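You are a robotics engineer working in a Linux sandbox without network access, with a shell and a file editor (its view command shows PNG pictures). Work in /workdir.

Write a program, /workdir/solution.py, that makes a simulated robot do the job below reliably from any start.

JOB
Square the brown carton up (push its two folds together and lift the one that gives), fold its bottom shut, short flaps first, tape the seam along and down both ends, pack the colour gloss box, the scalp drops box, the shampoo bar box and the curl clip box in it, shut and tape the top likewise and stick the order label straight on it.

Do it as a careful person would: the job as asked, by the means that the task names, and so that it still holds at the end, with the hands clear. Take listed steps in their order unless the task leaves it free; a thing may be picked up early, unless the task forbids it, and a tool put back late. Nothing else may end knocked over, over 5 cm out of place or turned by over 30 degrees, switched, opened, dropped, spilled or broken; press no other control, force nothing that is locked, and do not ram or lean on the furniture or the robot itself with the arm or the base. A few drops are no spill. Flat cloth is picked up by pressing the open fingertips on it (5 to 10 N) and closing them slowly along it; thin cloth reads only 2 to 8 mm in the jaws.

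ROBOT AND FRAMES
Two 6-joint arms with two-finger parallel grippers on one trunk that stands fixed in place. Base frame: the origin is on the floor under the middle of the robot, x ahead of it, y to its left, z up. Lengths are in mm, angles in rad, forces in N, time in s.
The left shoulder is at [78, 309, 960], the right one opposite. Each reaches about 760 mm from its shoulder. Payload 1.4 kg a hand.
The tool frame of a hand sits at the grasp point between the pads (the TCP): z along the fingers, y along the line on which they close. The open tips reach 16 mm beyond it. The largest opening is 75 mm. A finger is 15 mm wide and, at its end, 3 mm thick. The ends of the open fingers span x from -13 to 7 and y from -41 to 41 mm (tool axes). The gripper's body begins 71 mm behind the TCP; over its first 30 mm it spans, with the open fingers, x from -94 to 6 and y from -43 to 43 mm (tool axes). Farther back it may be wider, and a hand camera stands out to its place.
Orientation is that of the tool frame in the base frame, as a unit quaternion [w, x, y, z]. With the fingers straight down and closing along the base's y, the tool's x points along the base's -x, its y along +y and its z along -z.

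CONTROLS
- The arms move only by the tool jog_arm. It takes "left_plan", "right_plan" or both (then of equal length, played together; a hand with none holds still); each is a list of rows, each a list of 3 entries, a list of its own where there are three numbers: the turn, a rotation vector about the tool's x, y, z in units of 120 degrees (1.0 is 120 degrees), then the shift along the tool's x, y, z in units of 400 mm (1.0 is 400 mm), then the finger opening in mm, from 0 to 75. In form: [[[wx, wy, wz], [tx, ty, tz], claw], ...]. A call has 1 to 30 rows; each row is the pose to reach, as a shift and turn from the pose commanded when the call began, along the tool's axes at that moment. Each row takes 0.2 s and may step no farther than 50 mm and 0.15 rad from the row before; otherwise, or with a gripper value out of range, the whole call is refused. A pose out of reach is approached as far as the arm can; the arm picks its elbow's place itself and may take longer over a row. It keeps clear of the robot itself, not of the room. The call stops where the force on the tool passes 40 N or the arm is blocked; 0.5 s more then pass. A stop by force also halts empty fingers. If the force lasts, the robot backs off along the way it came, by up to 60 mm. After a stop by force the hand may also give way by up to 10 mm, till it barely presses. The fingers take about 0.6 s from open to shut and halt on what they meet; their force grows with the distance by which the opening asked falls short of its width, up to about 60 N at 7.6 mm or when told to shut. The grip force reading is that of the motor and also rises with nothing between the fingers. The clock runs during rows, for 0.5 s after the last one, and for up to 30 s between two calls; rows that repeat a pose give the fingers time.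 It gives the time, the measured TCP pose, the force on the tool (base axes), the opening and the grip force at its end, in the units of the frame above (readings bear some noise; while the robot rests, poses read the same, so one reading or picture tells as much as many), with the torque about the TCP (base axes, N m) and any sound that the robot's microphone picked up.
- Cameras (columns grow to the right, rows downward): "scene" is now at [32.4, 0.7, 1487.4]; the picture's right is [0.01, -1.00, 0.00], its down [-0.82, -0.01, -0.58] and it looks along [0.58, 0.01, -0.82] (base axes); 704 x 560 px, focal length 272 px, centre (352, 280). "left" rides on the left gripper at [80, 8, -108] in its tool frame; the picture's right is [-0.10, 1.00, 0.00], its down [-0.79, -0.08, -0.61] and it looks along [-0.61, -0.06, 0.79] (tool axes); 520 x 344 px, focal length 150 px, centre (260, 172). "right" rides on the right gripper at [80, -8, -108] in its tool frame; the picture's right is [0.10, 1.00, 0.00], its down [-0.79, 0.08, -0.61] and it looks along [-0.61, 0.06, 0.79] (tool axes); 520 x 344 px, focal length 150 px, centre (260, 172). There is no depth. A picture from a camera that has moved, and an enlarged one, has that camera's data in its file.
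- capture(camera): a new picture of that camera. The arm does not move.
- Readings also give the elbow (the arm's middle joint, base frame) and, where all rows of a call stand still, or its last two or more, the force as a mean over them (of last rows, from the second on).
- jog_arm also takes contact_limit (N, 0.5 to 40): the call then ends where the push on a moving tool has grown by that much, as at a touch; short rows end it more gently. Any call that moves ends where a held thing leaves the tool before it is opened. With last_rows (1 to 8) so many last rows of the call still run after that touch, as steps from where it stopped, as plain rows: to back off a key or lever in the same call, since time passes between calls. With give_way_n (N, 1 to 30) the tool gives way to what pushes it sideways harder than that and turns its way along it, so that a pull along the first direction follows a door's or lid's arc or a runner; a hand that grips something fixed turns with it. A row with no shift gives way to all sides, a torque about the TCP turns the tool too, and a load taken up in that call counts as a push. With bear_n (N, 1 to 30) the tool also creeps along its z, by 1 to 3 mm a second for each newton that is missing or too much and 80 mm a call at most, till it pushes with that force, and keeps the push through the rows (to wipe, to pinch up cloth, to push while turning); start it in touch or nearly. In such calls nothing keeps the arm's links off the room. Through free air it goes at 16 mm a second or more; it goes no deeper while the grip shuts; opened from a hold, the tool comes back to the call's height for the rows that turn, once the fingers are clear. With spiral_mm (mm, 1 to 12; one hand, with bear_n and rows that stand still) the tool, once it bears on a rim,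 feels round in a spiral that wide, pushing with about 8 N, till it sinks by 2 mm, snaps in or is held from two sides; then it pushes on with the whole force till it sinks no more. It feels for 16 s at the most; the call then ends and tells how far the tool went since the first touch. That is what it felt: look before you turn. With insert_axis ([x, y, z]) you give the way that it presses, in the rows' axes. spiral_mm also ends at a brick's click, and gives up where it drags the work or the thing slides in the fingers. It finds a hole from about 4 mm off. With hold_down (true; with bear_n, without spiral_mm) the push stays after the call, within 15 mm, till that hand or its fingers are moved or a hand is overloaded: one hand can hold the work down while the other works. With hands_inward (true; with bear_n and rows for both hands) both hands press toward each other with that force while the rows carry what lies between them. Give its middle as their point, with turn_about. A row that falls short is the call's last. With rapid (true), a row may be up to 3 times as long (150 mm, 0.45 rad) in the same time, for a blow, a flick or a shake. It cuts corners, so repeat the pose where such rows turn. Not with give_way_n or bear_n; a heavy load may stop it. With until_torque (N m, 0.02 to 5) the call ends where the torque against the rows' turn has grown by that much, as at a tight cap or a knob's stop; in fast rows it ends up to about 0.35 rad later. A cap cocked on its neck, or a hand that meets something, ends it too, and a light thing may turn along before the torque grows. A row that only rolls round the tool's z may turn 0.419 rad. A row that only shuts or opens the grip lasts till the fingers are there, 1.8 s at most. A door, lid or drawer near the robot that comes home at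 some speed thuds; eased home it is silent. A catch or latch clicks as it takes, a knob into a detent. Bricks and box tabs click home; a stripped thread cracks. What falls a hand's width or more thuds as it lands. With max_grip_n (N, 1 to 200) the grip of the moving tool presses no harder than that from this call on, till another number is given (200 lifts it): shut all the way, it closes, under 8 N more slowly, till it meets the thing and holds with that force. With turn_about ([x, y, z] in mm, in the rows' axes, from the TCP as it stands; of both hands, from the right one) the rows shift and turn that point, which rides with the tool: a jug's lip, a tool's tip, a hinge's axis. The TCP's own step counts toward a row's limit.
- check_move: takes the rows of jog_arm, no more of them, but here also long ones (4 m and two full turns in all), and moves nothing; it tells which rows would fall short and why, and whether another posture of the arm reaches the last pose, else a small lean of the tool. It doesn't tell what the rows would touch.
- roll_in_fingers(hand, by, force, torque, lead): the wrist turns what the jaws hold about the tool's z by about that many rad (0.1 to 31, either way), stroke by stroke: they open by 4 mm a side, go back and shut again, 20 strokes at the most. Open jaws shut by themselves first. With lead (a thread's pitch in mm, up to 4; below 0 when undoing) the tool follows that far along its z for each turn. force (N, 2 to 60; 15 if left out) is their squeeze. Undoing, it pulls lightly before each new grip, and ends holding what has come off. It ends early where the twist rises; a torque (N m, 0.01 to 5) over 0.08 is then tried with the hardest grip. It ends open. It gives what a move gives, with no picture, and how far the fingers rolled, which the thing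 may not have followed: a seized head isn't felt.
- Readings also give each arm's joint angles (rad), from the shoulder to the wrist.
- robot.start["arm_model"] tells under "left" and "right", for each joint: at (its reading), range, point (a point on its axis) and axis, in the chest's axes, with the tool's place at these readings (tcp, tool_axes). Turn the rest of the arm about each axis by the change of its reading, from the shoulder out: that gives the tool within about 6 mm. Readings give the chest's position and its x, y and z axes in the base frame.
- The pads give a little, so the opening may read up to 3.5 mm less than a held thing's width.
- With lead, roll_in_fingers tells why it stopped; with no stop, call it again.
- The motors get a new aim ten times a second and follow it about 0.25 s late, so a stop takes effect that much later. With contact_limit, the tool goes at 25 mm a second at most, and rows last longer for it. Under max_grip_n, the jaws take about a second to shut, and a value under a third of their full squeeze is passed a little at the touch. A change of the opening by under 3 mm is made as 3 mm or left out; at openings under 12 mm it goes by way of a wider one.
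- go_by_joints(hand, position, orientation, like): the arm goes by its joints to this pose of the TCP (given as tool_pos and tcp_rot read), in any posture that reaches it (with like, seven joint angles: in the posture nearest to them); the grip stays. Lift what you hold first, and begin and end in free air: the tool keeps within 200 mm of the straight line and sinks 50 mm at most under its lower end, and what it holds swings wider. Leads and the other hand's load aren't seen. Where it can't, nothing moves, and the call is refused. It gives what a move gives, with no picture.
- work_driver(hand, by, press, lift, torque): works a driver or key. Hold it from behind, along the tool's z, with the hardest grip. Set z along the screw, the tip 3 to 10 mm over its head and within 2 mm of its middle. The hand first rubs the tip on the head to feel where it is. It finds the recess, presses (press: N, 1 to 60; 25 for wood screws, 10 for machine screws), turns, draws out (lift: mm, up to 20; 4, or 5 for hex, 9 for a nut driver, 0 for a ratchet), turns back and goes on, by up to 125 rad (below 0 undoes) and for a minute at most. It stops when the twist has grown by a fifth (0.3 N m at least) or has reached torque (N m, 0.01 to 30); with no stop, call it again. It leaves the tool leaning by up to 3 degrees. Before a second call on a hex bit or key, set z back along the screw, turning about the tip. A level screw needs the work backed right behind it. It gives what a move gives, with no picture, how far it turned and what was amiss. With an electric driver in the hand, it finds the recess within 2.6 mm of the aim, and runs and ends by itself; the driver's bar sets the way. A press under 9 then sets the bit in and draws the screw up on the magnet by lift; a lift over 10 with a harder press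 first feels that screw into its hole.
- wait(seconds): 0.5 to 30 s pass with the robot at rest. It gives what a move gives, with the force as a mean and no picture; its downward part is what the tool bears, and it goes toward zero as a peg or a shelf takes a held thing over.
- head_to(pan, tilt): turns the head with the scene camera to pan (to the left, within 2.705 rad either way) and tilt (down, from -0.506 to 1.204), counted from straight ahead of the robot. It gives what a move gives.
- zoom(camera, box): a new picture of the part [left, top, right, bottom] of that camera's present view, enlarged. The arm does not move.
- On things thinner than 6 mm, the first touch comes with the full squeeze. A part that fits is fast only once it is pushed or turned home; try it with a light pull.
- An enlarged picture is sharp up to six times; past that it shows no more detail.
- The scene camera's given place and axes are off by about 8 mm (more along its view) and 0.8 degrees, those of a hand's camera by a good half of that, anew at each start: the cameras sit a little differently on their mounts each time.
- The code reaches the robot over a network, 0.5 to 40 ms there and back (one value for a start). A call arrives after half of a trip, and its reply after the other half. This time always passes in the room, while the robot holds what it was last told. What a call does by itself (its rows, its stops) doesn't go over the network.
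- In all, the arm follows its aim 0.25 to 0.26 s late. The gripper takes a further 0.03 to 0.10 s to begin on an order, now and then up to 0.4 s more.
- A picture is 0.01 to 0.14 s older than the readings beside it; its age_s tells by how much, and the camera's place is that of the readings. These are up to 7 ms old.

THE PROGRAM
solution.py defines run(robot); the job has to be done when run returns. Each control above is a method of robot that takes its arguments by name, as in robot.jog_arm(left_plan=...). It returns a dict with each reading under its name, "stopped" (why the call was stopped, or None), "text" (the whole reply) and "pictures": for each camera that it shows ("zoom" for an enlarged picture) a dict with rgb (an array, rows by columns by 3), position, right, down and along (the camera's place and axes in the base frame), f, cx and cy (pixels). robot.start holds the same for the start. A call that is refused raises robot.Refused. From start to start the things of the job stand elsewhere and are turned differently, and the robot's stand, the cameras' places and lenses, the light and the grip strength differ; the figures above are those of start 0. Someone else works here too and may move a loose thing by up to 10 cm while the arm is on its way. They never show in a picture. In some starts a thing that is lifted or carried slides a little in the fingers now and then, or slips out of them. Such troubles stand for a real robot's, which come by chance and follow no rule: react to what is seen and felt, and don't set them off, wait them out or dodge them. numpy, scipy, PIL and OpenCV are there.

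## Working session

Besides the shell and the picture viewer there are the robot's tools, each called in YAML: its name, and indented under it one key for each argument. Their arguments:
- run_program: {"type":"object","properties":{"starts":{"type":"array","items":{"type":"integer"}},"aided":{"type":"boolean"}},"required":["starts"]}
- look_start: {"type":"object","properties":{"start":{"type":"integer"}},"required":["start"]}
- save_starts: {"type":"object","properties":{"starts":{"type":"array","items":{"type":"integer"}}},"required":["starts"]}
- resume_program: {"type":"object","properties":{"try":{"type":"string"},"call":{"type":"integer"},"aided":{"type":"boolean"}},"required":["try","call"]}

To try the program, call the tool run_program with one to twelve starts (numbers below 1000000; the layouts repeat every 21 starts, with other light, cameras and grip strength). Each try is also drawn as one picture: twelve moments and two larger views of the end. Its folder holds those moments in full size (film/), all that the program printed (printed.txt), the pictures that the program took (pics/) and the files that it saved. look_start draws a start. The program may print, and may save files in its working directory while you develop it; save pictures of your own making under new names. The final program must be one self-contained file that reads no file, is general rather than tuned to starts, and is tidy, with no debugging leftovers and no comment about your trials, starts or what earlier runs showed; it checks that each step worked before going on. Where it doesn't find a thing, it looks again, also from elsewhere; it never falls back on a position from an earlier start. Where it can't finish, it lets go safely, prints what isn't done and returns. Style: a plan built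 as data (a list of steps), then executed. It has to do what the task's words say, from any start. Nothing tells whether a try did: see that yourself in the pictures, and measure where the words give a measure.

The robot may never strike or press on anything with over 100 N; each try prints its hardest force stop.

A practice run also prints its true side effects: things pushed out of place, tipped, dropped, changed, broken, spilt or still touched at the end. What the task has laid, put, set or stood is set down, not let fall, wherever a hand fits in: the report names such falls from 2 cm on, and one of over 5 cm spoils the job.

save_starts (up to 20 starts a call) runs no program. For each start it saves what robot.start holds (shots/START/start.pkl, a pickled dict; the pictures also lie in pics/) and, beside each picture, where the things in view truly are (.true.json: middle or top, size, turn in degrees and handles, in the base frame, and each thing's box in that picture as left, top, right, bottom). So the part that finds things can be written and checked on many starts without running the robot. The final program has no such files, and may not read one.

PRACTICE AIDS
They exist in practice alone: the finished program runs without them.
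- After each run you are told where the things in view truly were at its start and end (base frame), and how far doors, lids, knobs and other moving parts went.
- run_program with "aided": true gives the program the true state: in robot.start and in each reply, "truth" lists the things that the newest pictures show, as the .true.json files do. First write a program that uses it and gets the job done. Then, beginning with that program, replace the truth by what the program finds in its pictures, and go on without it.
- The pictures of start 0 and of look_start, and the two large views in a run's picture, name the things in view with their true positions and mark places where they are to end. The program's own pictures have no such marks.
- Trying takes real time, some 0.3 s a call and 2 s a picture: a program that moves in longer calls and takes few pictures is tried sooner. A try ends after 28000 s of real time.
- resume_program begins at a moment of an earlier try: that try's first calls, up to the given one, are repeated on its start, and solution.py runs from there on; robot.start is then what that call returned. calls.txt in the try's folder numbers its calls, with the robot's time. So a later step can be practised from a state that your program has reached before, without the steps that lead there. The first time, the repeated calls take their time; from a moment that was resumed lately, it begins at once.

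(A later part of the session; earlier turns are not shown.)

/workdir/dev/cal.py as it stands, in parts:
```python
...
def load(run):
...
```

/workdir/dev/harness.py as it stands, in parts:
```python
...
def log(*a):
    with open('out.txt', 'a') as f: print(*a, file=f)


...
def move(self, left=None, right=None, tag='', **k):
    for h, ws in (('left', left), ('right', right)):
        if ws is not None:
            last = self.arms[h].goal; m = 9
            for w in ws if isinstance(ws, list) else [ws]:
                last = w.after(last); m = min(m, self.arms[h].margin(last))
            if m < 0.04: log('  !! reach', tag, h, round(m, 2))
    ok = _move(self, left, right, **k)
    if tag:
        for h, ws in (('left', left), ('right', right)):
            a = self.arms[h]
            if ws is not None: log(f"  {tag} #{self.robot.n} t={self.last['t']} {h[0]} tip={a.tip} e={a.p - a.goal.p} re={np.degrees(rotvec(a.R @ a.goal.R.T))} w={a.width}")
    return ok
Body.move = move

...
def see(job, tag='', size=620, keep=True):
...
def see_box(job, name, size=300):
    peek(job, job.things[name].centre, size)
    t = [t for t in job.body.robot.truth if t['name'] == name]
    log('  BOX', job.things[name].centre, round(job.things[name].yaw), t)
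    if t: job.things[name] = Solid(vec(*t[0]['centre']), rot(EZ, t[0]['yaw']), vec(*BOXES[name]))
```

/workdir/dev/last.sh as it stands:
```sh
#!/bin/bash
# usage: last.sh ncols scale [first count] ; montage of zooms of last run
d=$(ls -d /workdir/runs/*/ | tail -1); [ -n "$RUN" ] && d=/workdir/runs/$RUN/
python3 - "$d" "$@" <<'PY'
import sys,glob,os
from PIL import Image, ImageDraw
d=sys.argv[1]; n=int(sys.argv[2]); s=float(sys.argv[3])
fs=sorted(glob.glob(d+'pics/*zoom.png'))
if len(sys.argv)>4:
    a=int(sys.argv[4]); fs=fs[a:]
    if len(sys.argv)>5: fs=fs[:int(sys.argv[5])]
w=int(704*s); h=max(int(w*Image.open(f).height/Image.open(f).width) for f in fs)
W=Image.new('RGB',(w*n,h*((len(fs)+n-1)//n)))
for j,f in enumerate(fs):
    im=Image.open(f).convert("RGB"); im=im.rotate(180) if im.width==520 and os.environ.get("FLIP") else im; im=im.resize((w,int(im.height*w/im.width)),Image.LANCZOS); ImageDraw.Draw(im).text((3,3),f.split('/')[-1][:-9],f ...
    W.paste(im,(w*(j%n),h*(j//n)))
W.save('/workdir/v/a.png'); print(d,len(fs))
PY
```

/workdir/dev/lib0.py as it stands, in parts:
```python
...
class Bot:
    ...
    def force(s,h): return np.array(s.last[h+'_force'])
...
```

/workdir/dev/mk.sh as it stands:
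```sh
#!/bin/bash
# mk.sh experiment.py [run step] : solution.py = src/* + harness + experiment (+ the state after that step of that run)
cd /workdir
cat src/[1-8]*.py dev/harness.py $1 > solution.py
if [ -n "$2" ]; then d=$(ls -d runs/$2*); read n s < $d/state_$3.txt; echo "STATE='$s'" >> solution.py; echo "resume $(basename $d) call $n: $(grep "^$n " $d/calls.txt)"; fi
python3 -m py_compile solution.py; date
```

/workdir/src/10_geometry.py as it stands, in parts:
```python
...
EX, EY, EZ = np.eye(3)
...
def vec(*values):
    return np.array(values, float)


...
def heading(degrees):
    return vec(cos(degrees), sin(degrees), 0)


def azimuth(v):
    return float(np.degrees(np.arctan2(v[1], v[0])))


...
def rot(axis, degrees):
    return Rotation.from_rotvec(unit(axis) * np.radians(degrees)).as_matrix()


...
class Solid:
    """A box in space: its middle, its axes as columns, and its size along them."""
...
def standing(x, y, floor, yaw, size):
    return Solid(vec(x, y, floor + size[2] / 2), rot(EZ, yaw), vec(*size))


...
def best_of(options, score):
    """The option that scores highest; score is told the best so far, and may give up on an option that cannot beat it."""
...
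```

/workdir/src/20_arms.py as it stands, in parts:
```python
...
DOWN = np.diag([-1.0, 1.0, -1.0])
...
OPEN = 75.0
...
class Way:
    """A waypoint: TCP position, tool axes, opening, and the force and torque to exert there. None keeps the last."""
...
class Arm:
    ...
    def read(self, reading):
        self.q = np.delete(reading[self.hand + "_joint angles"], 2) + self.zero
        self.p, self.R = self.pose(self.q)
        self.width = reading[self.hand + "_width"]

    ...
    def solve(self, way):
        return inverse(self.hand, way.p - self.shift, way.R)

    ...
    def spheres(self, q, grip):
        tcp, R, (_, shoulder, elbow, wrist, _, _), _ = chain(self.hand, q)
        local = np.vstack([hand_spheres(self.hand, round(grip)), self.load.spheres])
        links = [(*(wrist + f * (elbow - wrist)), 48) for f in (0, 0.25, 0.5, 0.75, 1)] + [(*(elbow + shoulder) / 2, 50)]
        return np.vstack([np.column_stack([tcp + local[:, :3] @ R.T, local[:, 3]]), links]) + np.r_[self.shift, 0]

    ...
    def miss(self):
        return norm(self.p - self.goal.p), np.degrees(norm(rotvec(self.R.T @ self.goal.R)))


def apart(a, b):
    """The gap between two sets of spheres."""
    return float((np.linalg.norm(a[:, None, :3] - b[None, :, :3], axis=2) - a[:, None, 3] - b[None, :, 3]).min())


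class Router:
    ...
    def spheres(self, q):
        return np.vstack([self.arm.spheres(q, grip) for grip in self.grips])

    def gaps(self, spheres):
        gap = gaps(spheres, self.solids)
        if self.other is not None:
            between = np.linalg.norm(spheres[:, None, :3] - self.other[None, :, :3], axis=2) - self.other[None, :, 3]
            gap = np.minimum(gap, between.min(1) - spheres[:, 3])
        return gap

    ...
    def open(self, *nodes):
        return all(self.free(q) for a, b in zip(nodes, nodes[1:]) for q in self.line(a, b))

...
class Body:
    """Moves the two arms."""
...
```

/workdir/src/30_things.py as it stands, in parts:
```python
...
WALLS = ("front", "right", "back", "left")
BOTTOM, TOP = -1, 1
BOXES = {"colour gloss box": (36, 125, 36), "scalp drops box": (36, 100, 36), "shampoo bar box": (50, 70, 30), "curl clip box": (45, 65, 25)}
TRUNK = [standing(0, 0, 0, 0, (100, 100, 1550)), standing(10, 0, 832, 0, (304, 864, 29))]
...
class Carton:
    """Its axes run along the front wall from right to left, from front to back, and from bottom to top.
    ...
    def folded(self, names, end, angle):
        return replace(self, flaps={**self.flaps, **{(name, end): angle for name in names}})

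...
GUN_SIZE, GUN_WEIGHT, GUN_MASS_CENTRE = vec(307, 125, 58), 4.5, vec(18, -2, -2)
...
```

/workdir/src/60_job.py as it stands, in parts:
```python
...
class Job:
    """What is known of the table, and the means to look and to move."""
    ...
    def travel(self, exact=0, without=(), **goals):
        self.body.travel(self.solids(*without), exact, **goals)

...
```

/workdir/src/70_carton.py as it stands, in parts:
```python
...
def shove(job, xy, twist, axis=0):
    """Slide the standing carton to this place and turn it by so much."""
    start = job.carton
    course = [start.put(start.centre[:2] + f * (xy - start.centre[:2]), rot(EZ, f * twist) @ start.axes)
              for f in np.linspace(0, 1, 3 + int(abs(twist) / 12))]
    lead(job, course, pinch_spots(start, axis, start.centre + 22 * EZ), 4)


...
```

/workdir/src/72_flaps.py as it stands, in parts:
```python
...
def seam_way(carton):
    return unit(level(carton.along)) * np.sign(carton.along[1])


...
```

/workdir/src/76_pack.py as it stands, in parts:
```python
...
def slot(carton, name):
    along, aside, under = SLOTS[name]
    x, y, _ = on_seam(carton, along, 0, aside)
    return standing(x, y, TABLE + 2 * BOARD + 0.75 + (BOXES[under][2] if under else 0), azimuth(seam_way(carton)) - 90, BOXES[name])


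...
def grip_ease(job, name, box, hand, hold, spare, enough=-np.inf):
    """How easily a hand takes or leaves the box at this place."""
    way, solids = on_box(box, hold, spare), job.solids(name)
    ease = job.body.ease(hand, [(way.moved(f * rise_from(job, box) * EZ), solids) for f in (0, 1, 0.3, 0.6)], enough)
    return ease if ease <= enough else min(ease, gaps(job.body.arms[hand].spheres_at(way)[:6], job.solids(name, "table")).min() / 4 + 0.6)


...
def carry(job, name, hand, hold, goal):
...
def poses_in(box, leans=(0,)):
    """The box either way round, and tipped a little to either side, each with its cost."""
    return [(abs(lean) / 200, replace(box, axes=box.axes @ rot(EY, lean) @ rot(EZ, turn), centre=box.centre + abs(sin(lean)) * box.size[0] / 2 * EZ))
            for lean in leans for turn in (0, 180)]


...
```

```bash
cd /workdir; grep -v "^carry" $(ls -d runs/*/ | tail -1)out.txt | cut -c1-230 | grep -v "lower\|lift\|  out"; dev/last.sh 4 0.5 -15
```

```text
  no route left [(37, -7), (35, 181)] 1 10 [0.47, 0.87, 1.71, -0.26, 1.4, 0.55] [-0.09, 0.2, 1.54, 1.4, 1.57, -0.09]
  SEE start #271 c=[ 545.7 -136.1  790. ] psi=-81.6 up=[-0.  0.] ang=89.2 ft=1 lb=90 lt=-0 rt=0 err=0.8
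== park done #271 t=501.4 cpu=0.6
  down #274 t=518.6 l tip=[358.7 243.8 758.6] e=[-0.3 -1.1 -0.4] re=[-0.2 -0.  -0.2] w=59.5
  shut #275 t=521.0 l tip=[356.2 245.7 756.9] e=[-2.6  0.6 -2.1] re=[0.2 0.6 0. ] w=35.4
  low #284 t=537.1 l tip=[379.9  -0.7 763.8] e=[-0.1 -0.6 -0.2] re=[-0.2 -0.1  0. ] w=35.4
  set #285 t=538.3 l tip=[378.1   2.6 757.7] e=[-1.8  2.5 -1.3] re=[0.5 0.4 0. ] w=35.4
  free #288 t=542.4 l tip=[381.7  -2.1 785.1] e=[ 1.6 -2.   1.1] re=[-0.3 -0.2  0. ] w=46.4
  BOX [380.   0. 758.] 120 [{'name': 'colour gloss box', 'centre': [375.0, 2.0, 758.0], 'size': [36.0, 125.0, 36.0], 'yaw': 120.0, 'tilt': 0, 'foot_top_z': [740.0, 776.0]}]
  down #296 t=562.8 r tip=[412.8  26.2 759.7] e=[4.7 5.4 0.3] re=[ 0.2 -2.6 -0.2] w=60.0
  shut #297 t=566.8 r tip=[413.2  26.9 761.3] e=[5.1 6.1 2. ] re=[ 0.2 -2.6 -0.2] w=35.6
  low #309 t=587.7 r tip=[556.1 -70.2 767.4] e=[-6.6 -2.6 -7.3] re=[-0.7  0.  -0.1] w=35.5
  set #310 t=588.8 r tip=[555.8 -69.7 765.1] e=[-6.9 -2.2 -4.6] re=[-0.6  0.3 -0.1] w=35.5
  free #313 t=592.9 r tip=[557.6 -69.8 778.4] e=[ -5.1  -2.4 -16.4] re=[-0.4 -0.1  0.1] w=45.5
  SEE packed #316 c=[ 545.7 -136.1  790. ] psi=-81.6 up=[-0.  0.] ang=89.2 ft=1 lb=90 lt=-0 rt=-1 err=0.5
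  BOX [ 568.3 -104.5  768.9] -172 [{'name': 'colour gloss box', 'centre': [563.0, -111.0, 765.0], 'size': [36.0, 125.0, 36.0], 'yaw': -171.0, 'tilt': 0, 'foot_top_z': [747.0, 783.0]}]
== colour done #317 t=600.4 cpu=14.9
  down #321 t=623.4 l tip=[491.   95.8 759.5] e=[-0.  -0.2  0.5] re=[-0.1 -0.1  0. ] w=60.0
  shut #322 t=625.7 l tip=[491.1  95.4 759.3] e=[ 0.1 -0.5  0.2] re=[-0.  -0.1 -0.2] w=35.4
  low #331 t=636.6 l tip=[410.5  28.8 763.8] e=[ 0.5 -1.2 -0.2] re=[-0.2 -0.  -0.1] w=35.4
  set #332 t=637.7 l tip=[408.1  31.5 759.6] e=[-1.9  1.4  0.7] re=[0.3 0.3 0.1] w=35.4
  free #335 t=641.8 l tip=[410.9  29.1 786.1] e=[ 0.9 -0.8  2.1] re=[-0.3 -0.  -0. ] w=46.4
  BOX [410.  30. 758.] 60 [{'name': 'scalp drops box', 'centre': [408.0, 29.0, 758.0], 'size': [36.0, 100.0, 36.0], 'yaw': 60.0, 'tilt': 0, 'foot_top_z': [740.0, 776.0]}]
  down #344 t=663.6 r tip=[381.1  42.6 754. ] e=[-1.2 -1.1 -5.1] re=[-0.9 -1.2  0.3] w=59.5
  shut #345 t=666.0 r tip=[386.3  48.9 760.1] e=[3.7 4.9 1. ] re=[ 0.  -1.8  0.3] w=35.4
  !! reach  right 0.01
  low #358 t=695.0 r tip=[ 513.8 -141.9  766.1] e=[-5.6  0.1 -5.6] re=[-0.  -0.4  0.1] w=35.4
  set #359 t=696.1 r tip=[ 514.1 -142.3  761.7] e=[-5.3 -0.3 -5.1] re=[ 0.2 -0.7  0.1] w=35.4
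  free #362 t=700.2 r tip=[ 513.1 -144.2  777. ] e=[ -6.1  -2.1 -14.7] re=[-0.5 -0.   0.1] w=46.4
  SEE packed #365 c=[ 537.3 -140.1  790. ] psi=-83.5 up=[ 0. -0.] ang=89.2 ft=-1 lb=90 lt=-2 rt=-1 err=0.3
  BOX [ 514.9 -112.3  765.8] -172 [{'name': 'scalp drops box', 'centre': [506.0, -113.0, 765.0], 'size': [36.0, 100.0, 36.0], 'yaw': -172.0, 'tilt': 4, 'foot_top_z': [744.0, 786.0]}]
== scalp done #366 t=707.6 cpu=18.8
Traceback (most recent call last):
  File "solution.py", line 1263, in run
    step(job, *args)
    ~~~~^^^^^^^^^^^^
  File "solution.py", line 1100, in pack
    carry(job, name, *how)
    ~~~~~^^^^^^^^^^^^^^^^^
  File "solution.py", line 1050, in carry
    job.travel(**{hand: take.moved(55 * EZ)})
    ~~~~~~~~~~^^^^^^^^^^^^^^^^^^^^^^^^^^^^^^^
  File "solution.py", line 626, in travel
    self.body.travel(self.solids(*without), exact, **goals)
    ~~~~~~~~~~~~~~~~^^^^^^^^^^^^^^^^^^^^^^^^^^^^^^^^^^^^^^^
  File "solution.py", line 510, in travel
    self.follow({h: paths[h]}, goals, exact)
    ~~~~~~~~~~~^^^^^^^^^^^^^^^^^^^^^^^^^^^^^
  File "solution.py", line 489, in follow
    raise Failed("an arm was held up on its way")
<run_path>.Failed: an arm was held up on its way

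/workdir/runs/056_start12/ 12
```

View /workdir/v/a.png

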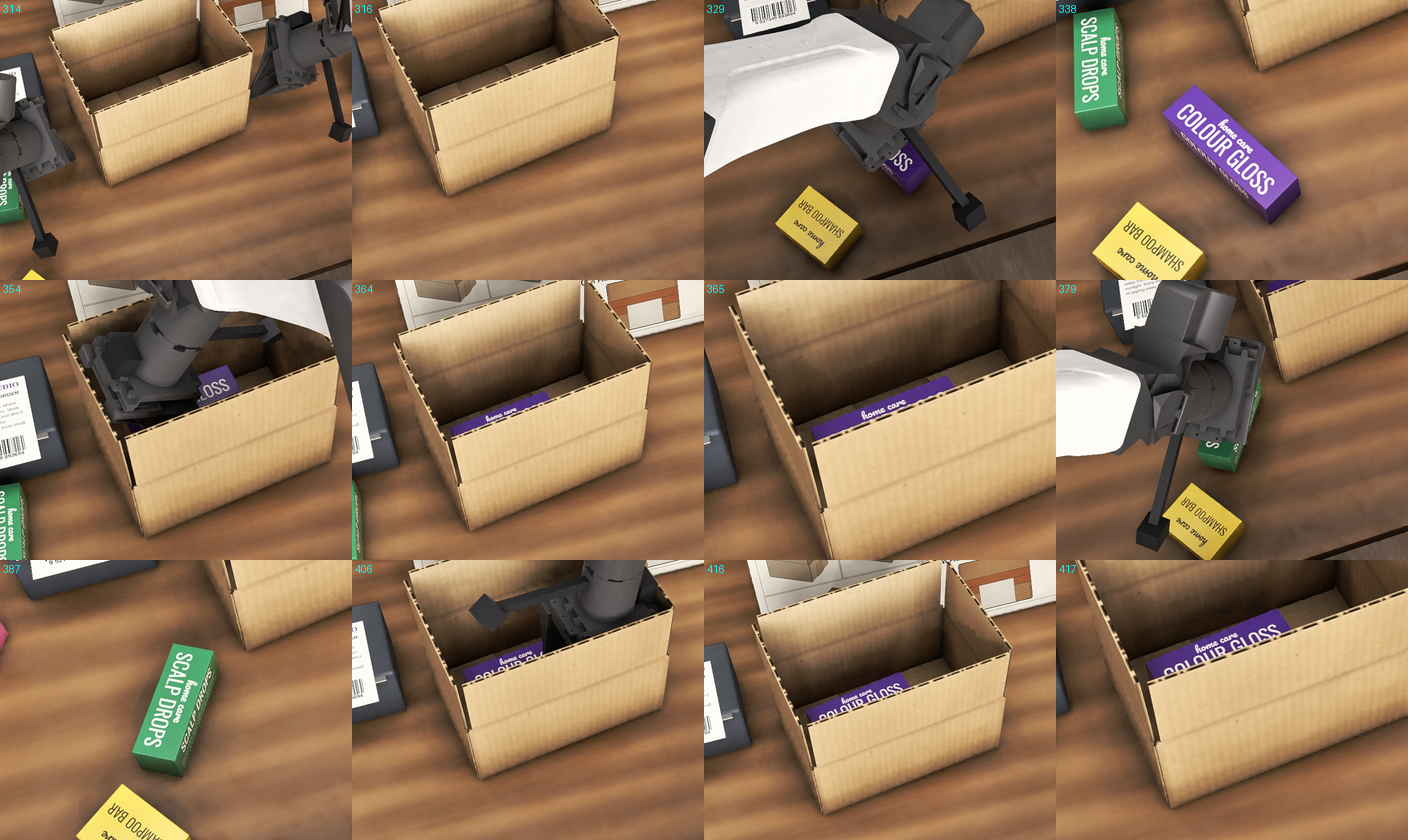

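```bash
cd /workdir
python3 - <<'EOF'
s=open('dev/harness.py').read()
s=s.replace("""    return ok
Body.move""","""    for h, ws in (('left', left), ('right', right)):
        a = self.arms[h]
        if ws is not None and not a.goal.force.any() and a.miss()[0] > (4.5 if k.get('exact') else 22):
            log(f"  ?? {tag} #{self.robot.n} {h[0]} e={a.p - a.goal.p} p={a.p} q={a.q.round(2).tolist()} dq={np.degrees(a.solve(a.goal) - a.q)} cmd={np.degrees(a.command - a.q)} apart={apart(*[b.spheres(b.q, b.goal.grip) for b in self.arms.values()]):.0f} trunk={gaps(a.spheres(a.q, a.goal.grip), TRUNK).min():.0f}")
    return ok
Body.move""")
open('dev/harness.py','w').write(s)
EOF
cat > dev/x17.py <<'EOF'
def near(job):
    job.travel(left=Way(vec(320, 330, 1000), DOWN, OPEN))
    see_box(job,'shampoo bar box'); see_box(job,'curl clip box')
    old=job.carton
    shove(job, vec(440,-90), 100-azimuth(seam_way(job.carton)))
    job.travel(left=Way(vec(320, 330, 1000), DOWN, OPEN), right=Way(vec(300, -480, 1000), rot(EZ, -30) @ DOWN, OPEN)); see(job,'start',420)
    T=job.carton.axes@old.axes.T
    for n in list(BOXES)[:2]:
        b=job.things[n]; job.things[n]=Solid(job.carton.centre+T@(b.centre-old.centre),T@b.axes,b.size)
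    see_box(job,'shampoo bar box'); see_box(job,'curl clip box')
STEPS=[('scalp',None),('near',near)]+[(n.split()[0],pack,n) for n in list(BOXES)[2:]]
EOF
dev/mk.sh dev/x17.py 056 scalp; python3 dev/fake.py | grep -v "^  [a-z]* #" | cut -c1-200 | tail -22
```

```text
resume 056_start12 call 366: 366 707.8 s zoom
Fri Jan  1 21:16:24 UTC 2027
aim both 1.03 [(np.float64(1.03), [0.13, -0.73, -0.67], [-0.99, -0.06, -0.13]), (np.float64(1.05), [0.0, 0.41, -0.91], [0.0, 0.91, 0.41])]
   want [440.  -90.  789.8] -80.0 0.0
== near done #374 t=16.8 cpu=1.1
carry shampoo bar box right (0, 20, -1) [461.3 -49.7 803.1] 10 0.25
== shampoo done #390 t=54.4 cpu=4.4
carry curl clip box right (-0.15, 45, -1) [409.7 -85.2 798.2] 10 -0.5
carry curl clip box right (-0.3, 20, -1) [409.7 -85.2 798.2] 10 -0.4
carry curl clip box right (-0.3, 20, -1) [409.7 -85.2 798.2] 10 -0.43
carry curl clip box right (0.3, 0, -1) [409.7 -85.2 800.2] -170 0.01
carry curl clip box right (0.15, -10, -1) [409.7 -85.2 798.2] -170 -0.33
carry curl clip box right (0.3, -20, 1) [409.7 -85.2 798.2] -170 -0.4
carry curl clip box right (-0.3, -10, 1) [409.7 -85.2 798.2] 10 -0.54
carry curl clip box right (-0.3, 20, -1) [409.7 -85.2 798.2] 10 -0.53
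carry curl clip box right (0.3, 0, -1) [409.7 -85.2 800.2] -170 -0.13
carry curl clip box right (0.3, 0, -1) [409.7 -85.2 800.2] -170 0.01
carry curl clip box right (-0.3, -10, 1) [409.7 -85.2 798.2] 10 -0.14
carry curl clip box left (0.15, 32, -1) [410.   90.  752.5] -120 0.43
carry curl clip box right (-0.3, 0, 1) [409.7 -85.2 800.2] 10 0.01
  !! reach  right 0.04
== curl done #421 t=132.9 cpu=17.7
```

```bash
cd /workdir; cat dev/imp.py; cat > /tmp/pk.py <<'EOF'
exec(open('/workdir/dev/imp.py').read()); from s import *
import pickle,sys
class R: start=pickle.load(open('/workdir/shots/12/start.pkl','rb'))
job=Job(R); job.gun=standing(500,-600,740,0,GUN_SIZE); job.things={'table':standing(650,0,700,0,(800,2000,40))}
holds=list(product((0,-.3,.3),(0,-12,12,-24,24),(1,-1)))
for psi in (90,110,130):
  print('psi',psi)
  for x in (400,440,480):
    row=[]
    for y in (40,0,-40,-80):
        a=heading(psi); job.carton=Carton(vec(x,y,790),np.column_stack([a,np.cross(EZ,a),EZ])).folded(WALLS,BOTTOM,90)
        out=[]
        for n in (list(BOXES)[0],list(BOXES)[1]):
            _,e=best_of(product(holds,poses_in(slot(job.carton,n),(0,-10,10))),lambda o,hi:grip_ease(job,n,o[1][1],'left',o[0],10,hi))
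            out.append(round(e,2))
        row.append(out)
    print(x,row)
EOF
python3 /tmp/pk.py | sed 's/np.float64//g'
```

```text
import sys,types
M=types.ModuleType('s'); sys.modules['s']=M; exec(compile(open('/workdir/solution.py').read(),'solution.py','exec'),M.__dict__)
psi 90
400 [[(0.1), (-0.05)], [(-0.18), (-0.05)], [(-0.18), (-0.05)], [(-0.25), (-0.05)]]
440 [[(0.06), (-0.05)], [-0.11, (-0.05)], [(-0.25), (-0.05)], [(-0.25), (-0.08)]]
480 [[(0.06), (-0.08)], [-0.02, (-0.08)], [(-0.25), (-0.08)], [(-0.35), (-0.08)]]
psi 110
400 [[0.0, (-0.05)], [(-0.18), (-0.05)], [(-0.18), (-0.05)], [(-0.25), (-0.05)]]
440 [[(-0.18), (-0.05)], [(-0.18), (-0.05)], [(-0.25), (-0.05)], [(-0.25), (-0.05)]]
480 [[(-0.25), (-0.05)], [(-0.25), (-0.05)], [(-0.25), (-0.05)], [(-0.25), (-0.05)]]
psi 130
400 [[(-0.18), (-0.05)], [(-0.18), (-0.05)], [(-0.25), (-0.05)], [(-0.25), (-0.05)]]
440 [[(-0.18), (-0.05)], [(-0.25), (-0.05)], [(-0.25), (-0.05)], [(-0.25), (-0.05)]]
480 [[(-0.25), (-0.05)], [(-0.25), (-0.05)], [(-0.25), (-0.05)], [(-0.25), (-0.05)]]
```

```bash
cd /workdir; sed -i 's/^holds=/for k,v in list(SLOTS.items()): SLOTS[k]=(-v[0],v[1],v[2])\nholds=/; s/(0,-12,12,-24,24)/(0,-10,10,-20,20,-30,30)/; s/(40,0,-40,-80)/(0,-40,-80,-120)/; s/(90,110,130)/(75,90,110,130)/' /tmp/pk.py; python3 /tmp/pk.py | sed 's/np.float64//g; s/[()]//g'
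```

```text
psi 75
400 [[0.35, 0.39], [0.35, -0.02], [0.1, -0.08], [-0.12, -0.24]]
440 [[0.35, -0.04], [0.26, -0.04], [0.15, -0.08], [-0.45, -0.19]]
480 [[0.26, -0.08], [0.26, -0.08], [-0.74, -0.08], [-1.24, -0.87]]
psi 90
400 [[0.35, 0.65], [0.35, 0.65], [0.35, -0.08], [-0.36, -0.53]]
440 [[0.35, 0.27], [0.35, -0.08], [-0.36, -0.53], [-0.36, -0.6]]
480 [[-0.12, -0.08], [-0.26, -0.36], [-0.44, -0.59], [-0.78, -0.87]]
psi 110
400 [[0.35, 0.65], [0.35, 0.65], [0.35, -0.08], [-0.32, -0.53]]
440 [[0.35, 0.65], [0.35, -0.08], [-0.26, -0.53], [-0.36, -0.6]]
480 [[-0.26, -0.08], [-0.36, -0.53], [-0.36, -0.6], [-0.63, -0.72]]
psi 130
400 [[0.35, 0.65], [0.35, 0.65], [-0.24, 0.65], [-0.36, -0.53]]
440 [[0.35, 0.65], [-0.03, 0.51], [-0.28, -0.53], [-0.36, -0.6]]
480 [[-0.26, -0.08], [-0.33, -0.53], [-0.36, -0.6], [-0.49, -0.76]]
```

resume_program:
  try: "056_start12"
  call: 366
  aided: true

```text
start 12: the program ran to its end; ended at 740 s after 18 calls; force stops 0; side effects: none; picture: runs/057_start12/film.png
truly, at the start (base frame, mm): brown carton middle [440.0, -145.0, 742.0], turned -90.0 degrees; colour gloss box middle [359.0, 245.0, 758.0], turned 14.0 degrees; brown carton inside top [398.0, -145.0, 818.0], turned -90.0 degrees; scalp drops box middle [491.0, 96.0, 758.0], turned 84.0 degrees; shampoo bar box middle [310.0, 81.0, 755.0], turned -53.0 degrees; curl clip box middle [533.0, 201.0, 752.0], turned -28.0 degrees; order label middle [590.0, 80.0, 815.0], turned -90.0 degrees; brown carton left bottom flap middle [358.0, -110.0, 748.0], turned to 0.0 degrees (shut 90.0, open 0.0); brown carton front bottom flap middle [354.0, -145.0, 742.0], turned to 0.0 degrees (shut 90.0, open 0.0); brown carton left wall middle [440.0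, -110.0, 748.0], turned to 2.0 degrees (shut 90.0, open 0.0); brown carton back bottom flap middle [354.0, -295.0, 751.0], turned to 0.0 degrees (shut 90.0, open 0.0); brown carton left top flap middle [522.0, -110.0, 748.0], turned to 0.0 degrees (shut 90.0, open 0.0); brown carton front top flap middle [526.0, -145.0, 742.0], turned to 0.0 degrees (shut 90.0, open 0.0); brown carton back wall middle [440.0, -295.0, 751.0], turned to 178.0 degrees (shut 90.0, open 0.0); brown carton back top flap middle [526.0, -295.0, 751.0], turned to 0.0 degrees (shut 90.0, open 0.0); label feeder middle [616.0, 80.0, 777.0], turned -90.0 degrees
truly, at the end (base frame, mm): brown carton middle [417.0, -89.0, 790.0], turned 87.0 degrees; colour gloss box middle [519.0, -70.0, 765.0], turned -178.0 degrees; scalp drops box middle [467.0, -60.0, 765.0], turned 179.0 degrees; shampoo bar box middle [310.0, 81.0, 755.0], turned -53.0 degrees; curl clip box middle [533.0, 201.0, 752.0], turned -28.0 degrees; order label middle [590.0, 80.0, 815.0], turned -90.0 degrees; brown carton right wall middle [499.0, 20.0, 790.0], turned to 89.2 degrees (shut 90.0, open 0.0); brown carton front top flap middle [416.0, -89.0, 876.0], turned to -1.4 degrees (shut 90.0, open 0.0); brown carton right bottom flap middle [498.0, -18.0, 746.0], turned to 89.8 degrees (shut 90.0, open 0.0); brown carton right top flap middle [499.0, 21.0, 872.0], turned to -1.0 degrees (shut 90.0, open 0.0); brown carton front bottom flap middle [455.0, -90.0, 742.0], turned to 90.1 degrees (shut 90.0, open 0.0); brown carton back bottom flap middle [533.0, -92.0, 742.0], turned to 90.1 degrees (shut 90.0, open 0.0); brown carton left bottom flap middle [490.0, -165.0, 746.0], turned to 89.8 degrees (shut 90.0, open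 0.0); brown carton back wall middle [571.0, -94.0, 790.0], turned to 90.8 degrees (shut 90.0, open 0.0); label feeder middle [616.0, 80.0, 777.0], turned -90.0 degrees; brown carton back top flap middle [571.0, -94.0, 876.0], turned to 0.2 degrees (shut 90.0, open 0.0)
truly, parts that move: brown carton left bottom flap turns from 90 (shut) to 0 (open) degrees: 0 at the start, 0 to 89.9 on the way, 89.8 at the end; brown carton front bottom flap turns from 90 (shut) to 0 (open) degrees: 0 at the start, 0 to 90.2 on the way, 90.1 at the end; brown carton left wall turns from 90 (shut) to 0 (open) degrees: 2 at the start, 2 to 89.2 on the way, 89.2 at the end; brown carton back bottom flap turns from 90 (shut) to 0 (open) degrees: 0 at the start, 0 to 90.2 on the way, 90.1 at the end; brown carton left top flap turns from 90 (shut) to 0 (open) degrees: 0 at the start, -2.2 to 0 on the way, -1.5 at the end; brown carton front top flap turns from 90 (shut) to 0 (open) degrees: 0 at the start, -1.8 to 1.3 on the way, -1.4 at the end; brown carton back wall turns from 90 (shut) to 0 (open) degrees: 178 at the start, 90.8 to 178 on the way, 90.8 at the end; brown carton back top flap turns from 90 (shut) to 0 (open) degrees: 0 at the start, 0 to 0.2 on the way, 0.2 at the end
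failed in shampoo
```

```bash
cd /workdir; grep -v "^carry" $(ls -d runs/*/ | tail -1)out.txt | cut -c1-250 | grep -v "  lower\|  lift\|  out"; dev/last.sh 4 0.5 -8
```

```text
  BOX [310.  81. 755.] -53 [{'name': 'shampoo bar box', 'centre': [310.0, 81.0, 755.0], 'size': [50.0, 70.0, 30.0], 'yaw': -53.0, 'tilt': 0, 'foot_top_z': [740.0, 770.0]}]
  BOX [533. 201. 752.] -28 [{'name': 'curl clip box', 'centre': [533.0, 201.0, 752.0], 'size': [45.0, 65.0, 25.0], 'yaw': -28.0, 'tilt': 0, 'foot_top_z': [740.0, 765.0]}]
aim both 1.03 [(np.float64(1.03), [0.13, -0.73, -0.67], [-0.99, -0.06, -0.13]), (np.float64(1.05), [0.0, 0.41, -0.91], [0.0, 0.91, 0.41])]
  near #373 t=717.4 l tip=[523.5 -17.3 811.2] e=[ 0.1  0.6 -0.6] re=[-0.1  0.3 -0. ] w=0.0
  near #373 t=717.4 r tip=[ 543.  -261.4  802.4] e=[-8.3  2.4 -9.3] re=[ 0.1  0.5 -0.3] w=0.0
  ?? near #373 r e=[-8.3  2.4 -9.3] p=[ 543.1 -267.9  817. ] q=[-0.16, 1.02, 1.1, 1.1, 1.16, 1.4] dq=[-0.1  1.4 -5.   3.3  0.  -0.5] cmd=[-0.1  4.3 -7.9  6.4  0.  -0.1] apart=234 trunk=126
  pinch #374 t=718.5 l tip=[522.4 -26.8 815.1] e=[-1.7 -1.9  3.2] re=[-0.3  0.2 -0.3] w=0.0
  pinch #374 t=718.5 r tip=[ 541.2 -254.9  798. ] e=[ -9.5   2.  -13.7] re=[-0.4 -0.2  0.1] w=0.0
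   want [440.  -90.  789.8] -80.0 0.0
  SEE led #376 c=[494.  -91.5 790. ] psi=-92.6 up=[-0.  0.] ang=89.2 bb=90 fb=90 ft=-1 lb=90 lt=-2 rb=90 rt=-1 err=0.5
  SEE free #379 c=[494.  -91.5 790. ] psi=-92.6 up=[-0.  0.] ang=89.2 bb=90 fb=90 ft=-1 lb=90 lt=-2 rb=90 rt=-1 err=0.5
  SEE start #381 c=[493.9 -91.5 790. ] psi=-92.6 up=[-0. -0.] ang=89.2 ft=-1 lb=90 lt=-2 rt=-1 err=0.2
  BOX [310.  81. 755.] -53 [{'name': 'shampoo bar box', 'centre': [310.0, 81.0, 755.0], 'size': [50.0, 70.0, 30.0], 'yaw': -53.0, 'tilt': 0, 'foot_top_z': [740.0, 770.0]}]
  BOX [533. 201. 752.] -28 [{'name': 'curl clip box', 'centre': [533.0, 201.0, 752.0], 'size': [45.0, 65.0, 25.0], 'yaw': -28.0, 'tilt': 0, 'foot_top_z': [740.0, 765.0]}]
== near done #383 t=728.7 cpu=1.5
  ??  #384 r e=[ -3.6  -3.5 -30.7] p=[302.1  74.3 792.3] q=[1.05, 0.72, 1.63, 0.51, 1.74, 0.36] dq=[-1.2 -4.  -0.6  2.4 -2.7 -0.2] cmd=[-1.8 -1.2 -0.6  2.4 -4.5 -1.5] apart=163 trunk=35
Traceback (most recent call last):
  File "solution.py", line 1267, in run
    step(job, *args)
    ~~~~^^^^^^^^^^^^
  File "solution.py", line 1100, in pack
    carry(job, name, *how)
    ~~~~~^^^^^^^^^^^^^^^^^
  File "solution.py", line 1050, in carry
    job.travel(**{hand: take.moved(55 * EZ)})
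    ~~~~~~~~~~^^^^^^^^^^^^^^^^^^^^^^^^^^^^^^^
  File "solution.py", line 626, in travel
    self.body.travel(self.solids(*without), exact, **goals)
    ~~~~~~~~~~~~~~~~^^^^^^^^^^^^^^^^^^^^^^^^^^^^^^^^^^^^^^^
  File "solution.py", line 510, in travel
    self.follow({h: paths[h]}, goals, exact)
    ~~~~~~~~~~~^^^^^^^^^^^^^^^^^^^^^^^^^^^^^
  File "solution.py", line 489, in follow
    raise Failed("an arm was held up on its way")
<run_path>.Failed: an arm was held up on its way

/workdir/runs/057_start12/ 8
```

View /workdir/v/a.png

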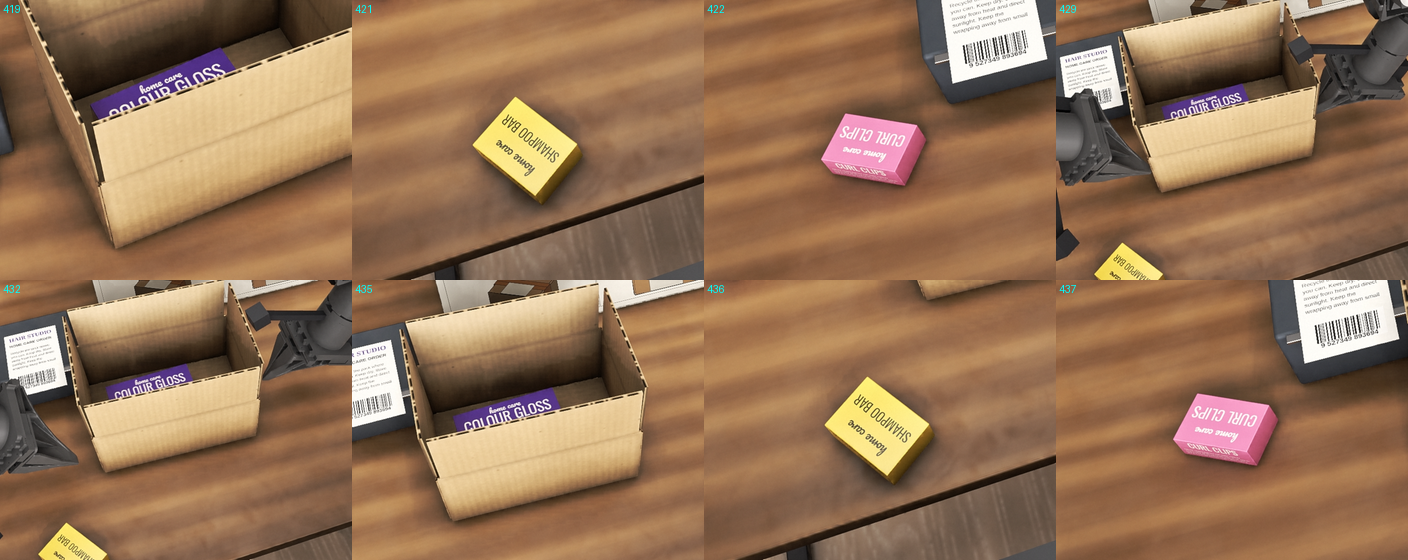

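```bash
cd /workdir; wc -l src/*.py dev/*.py; cat src/10_geometry.py src/20_arms.py
```

```text
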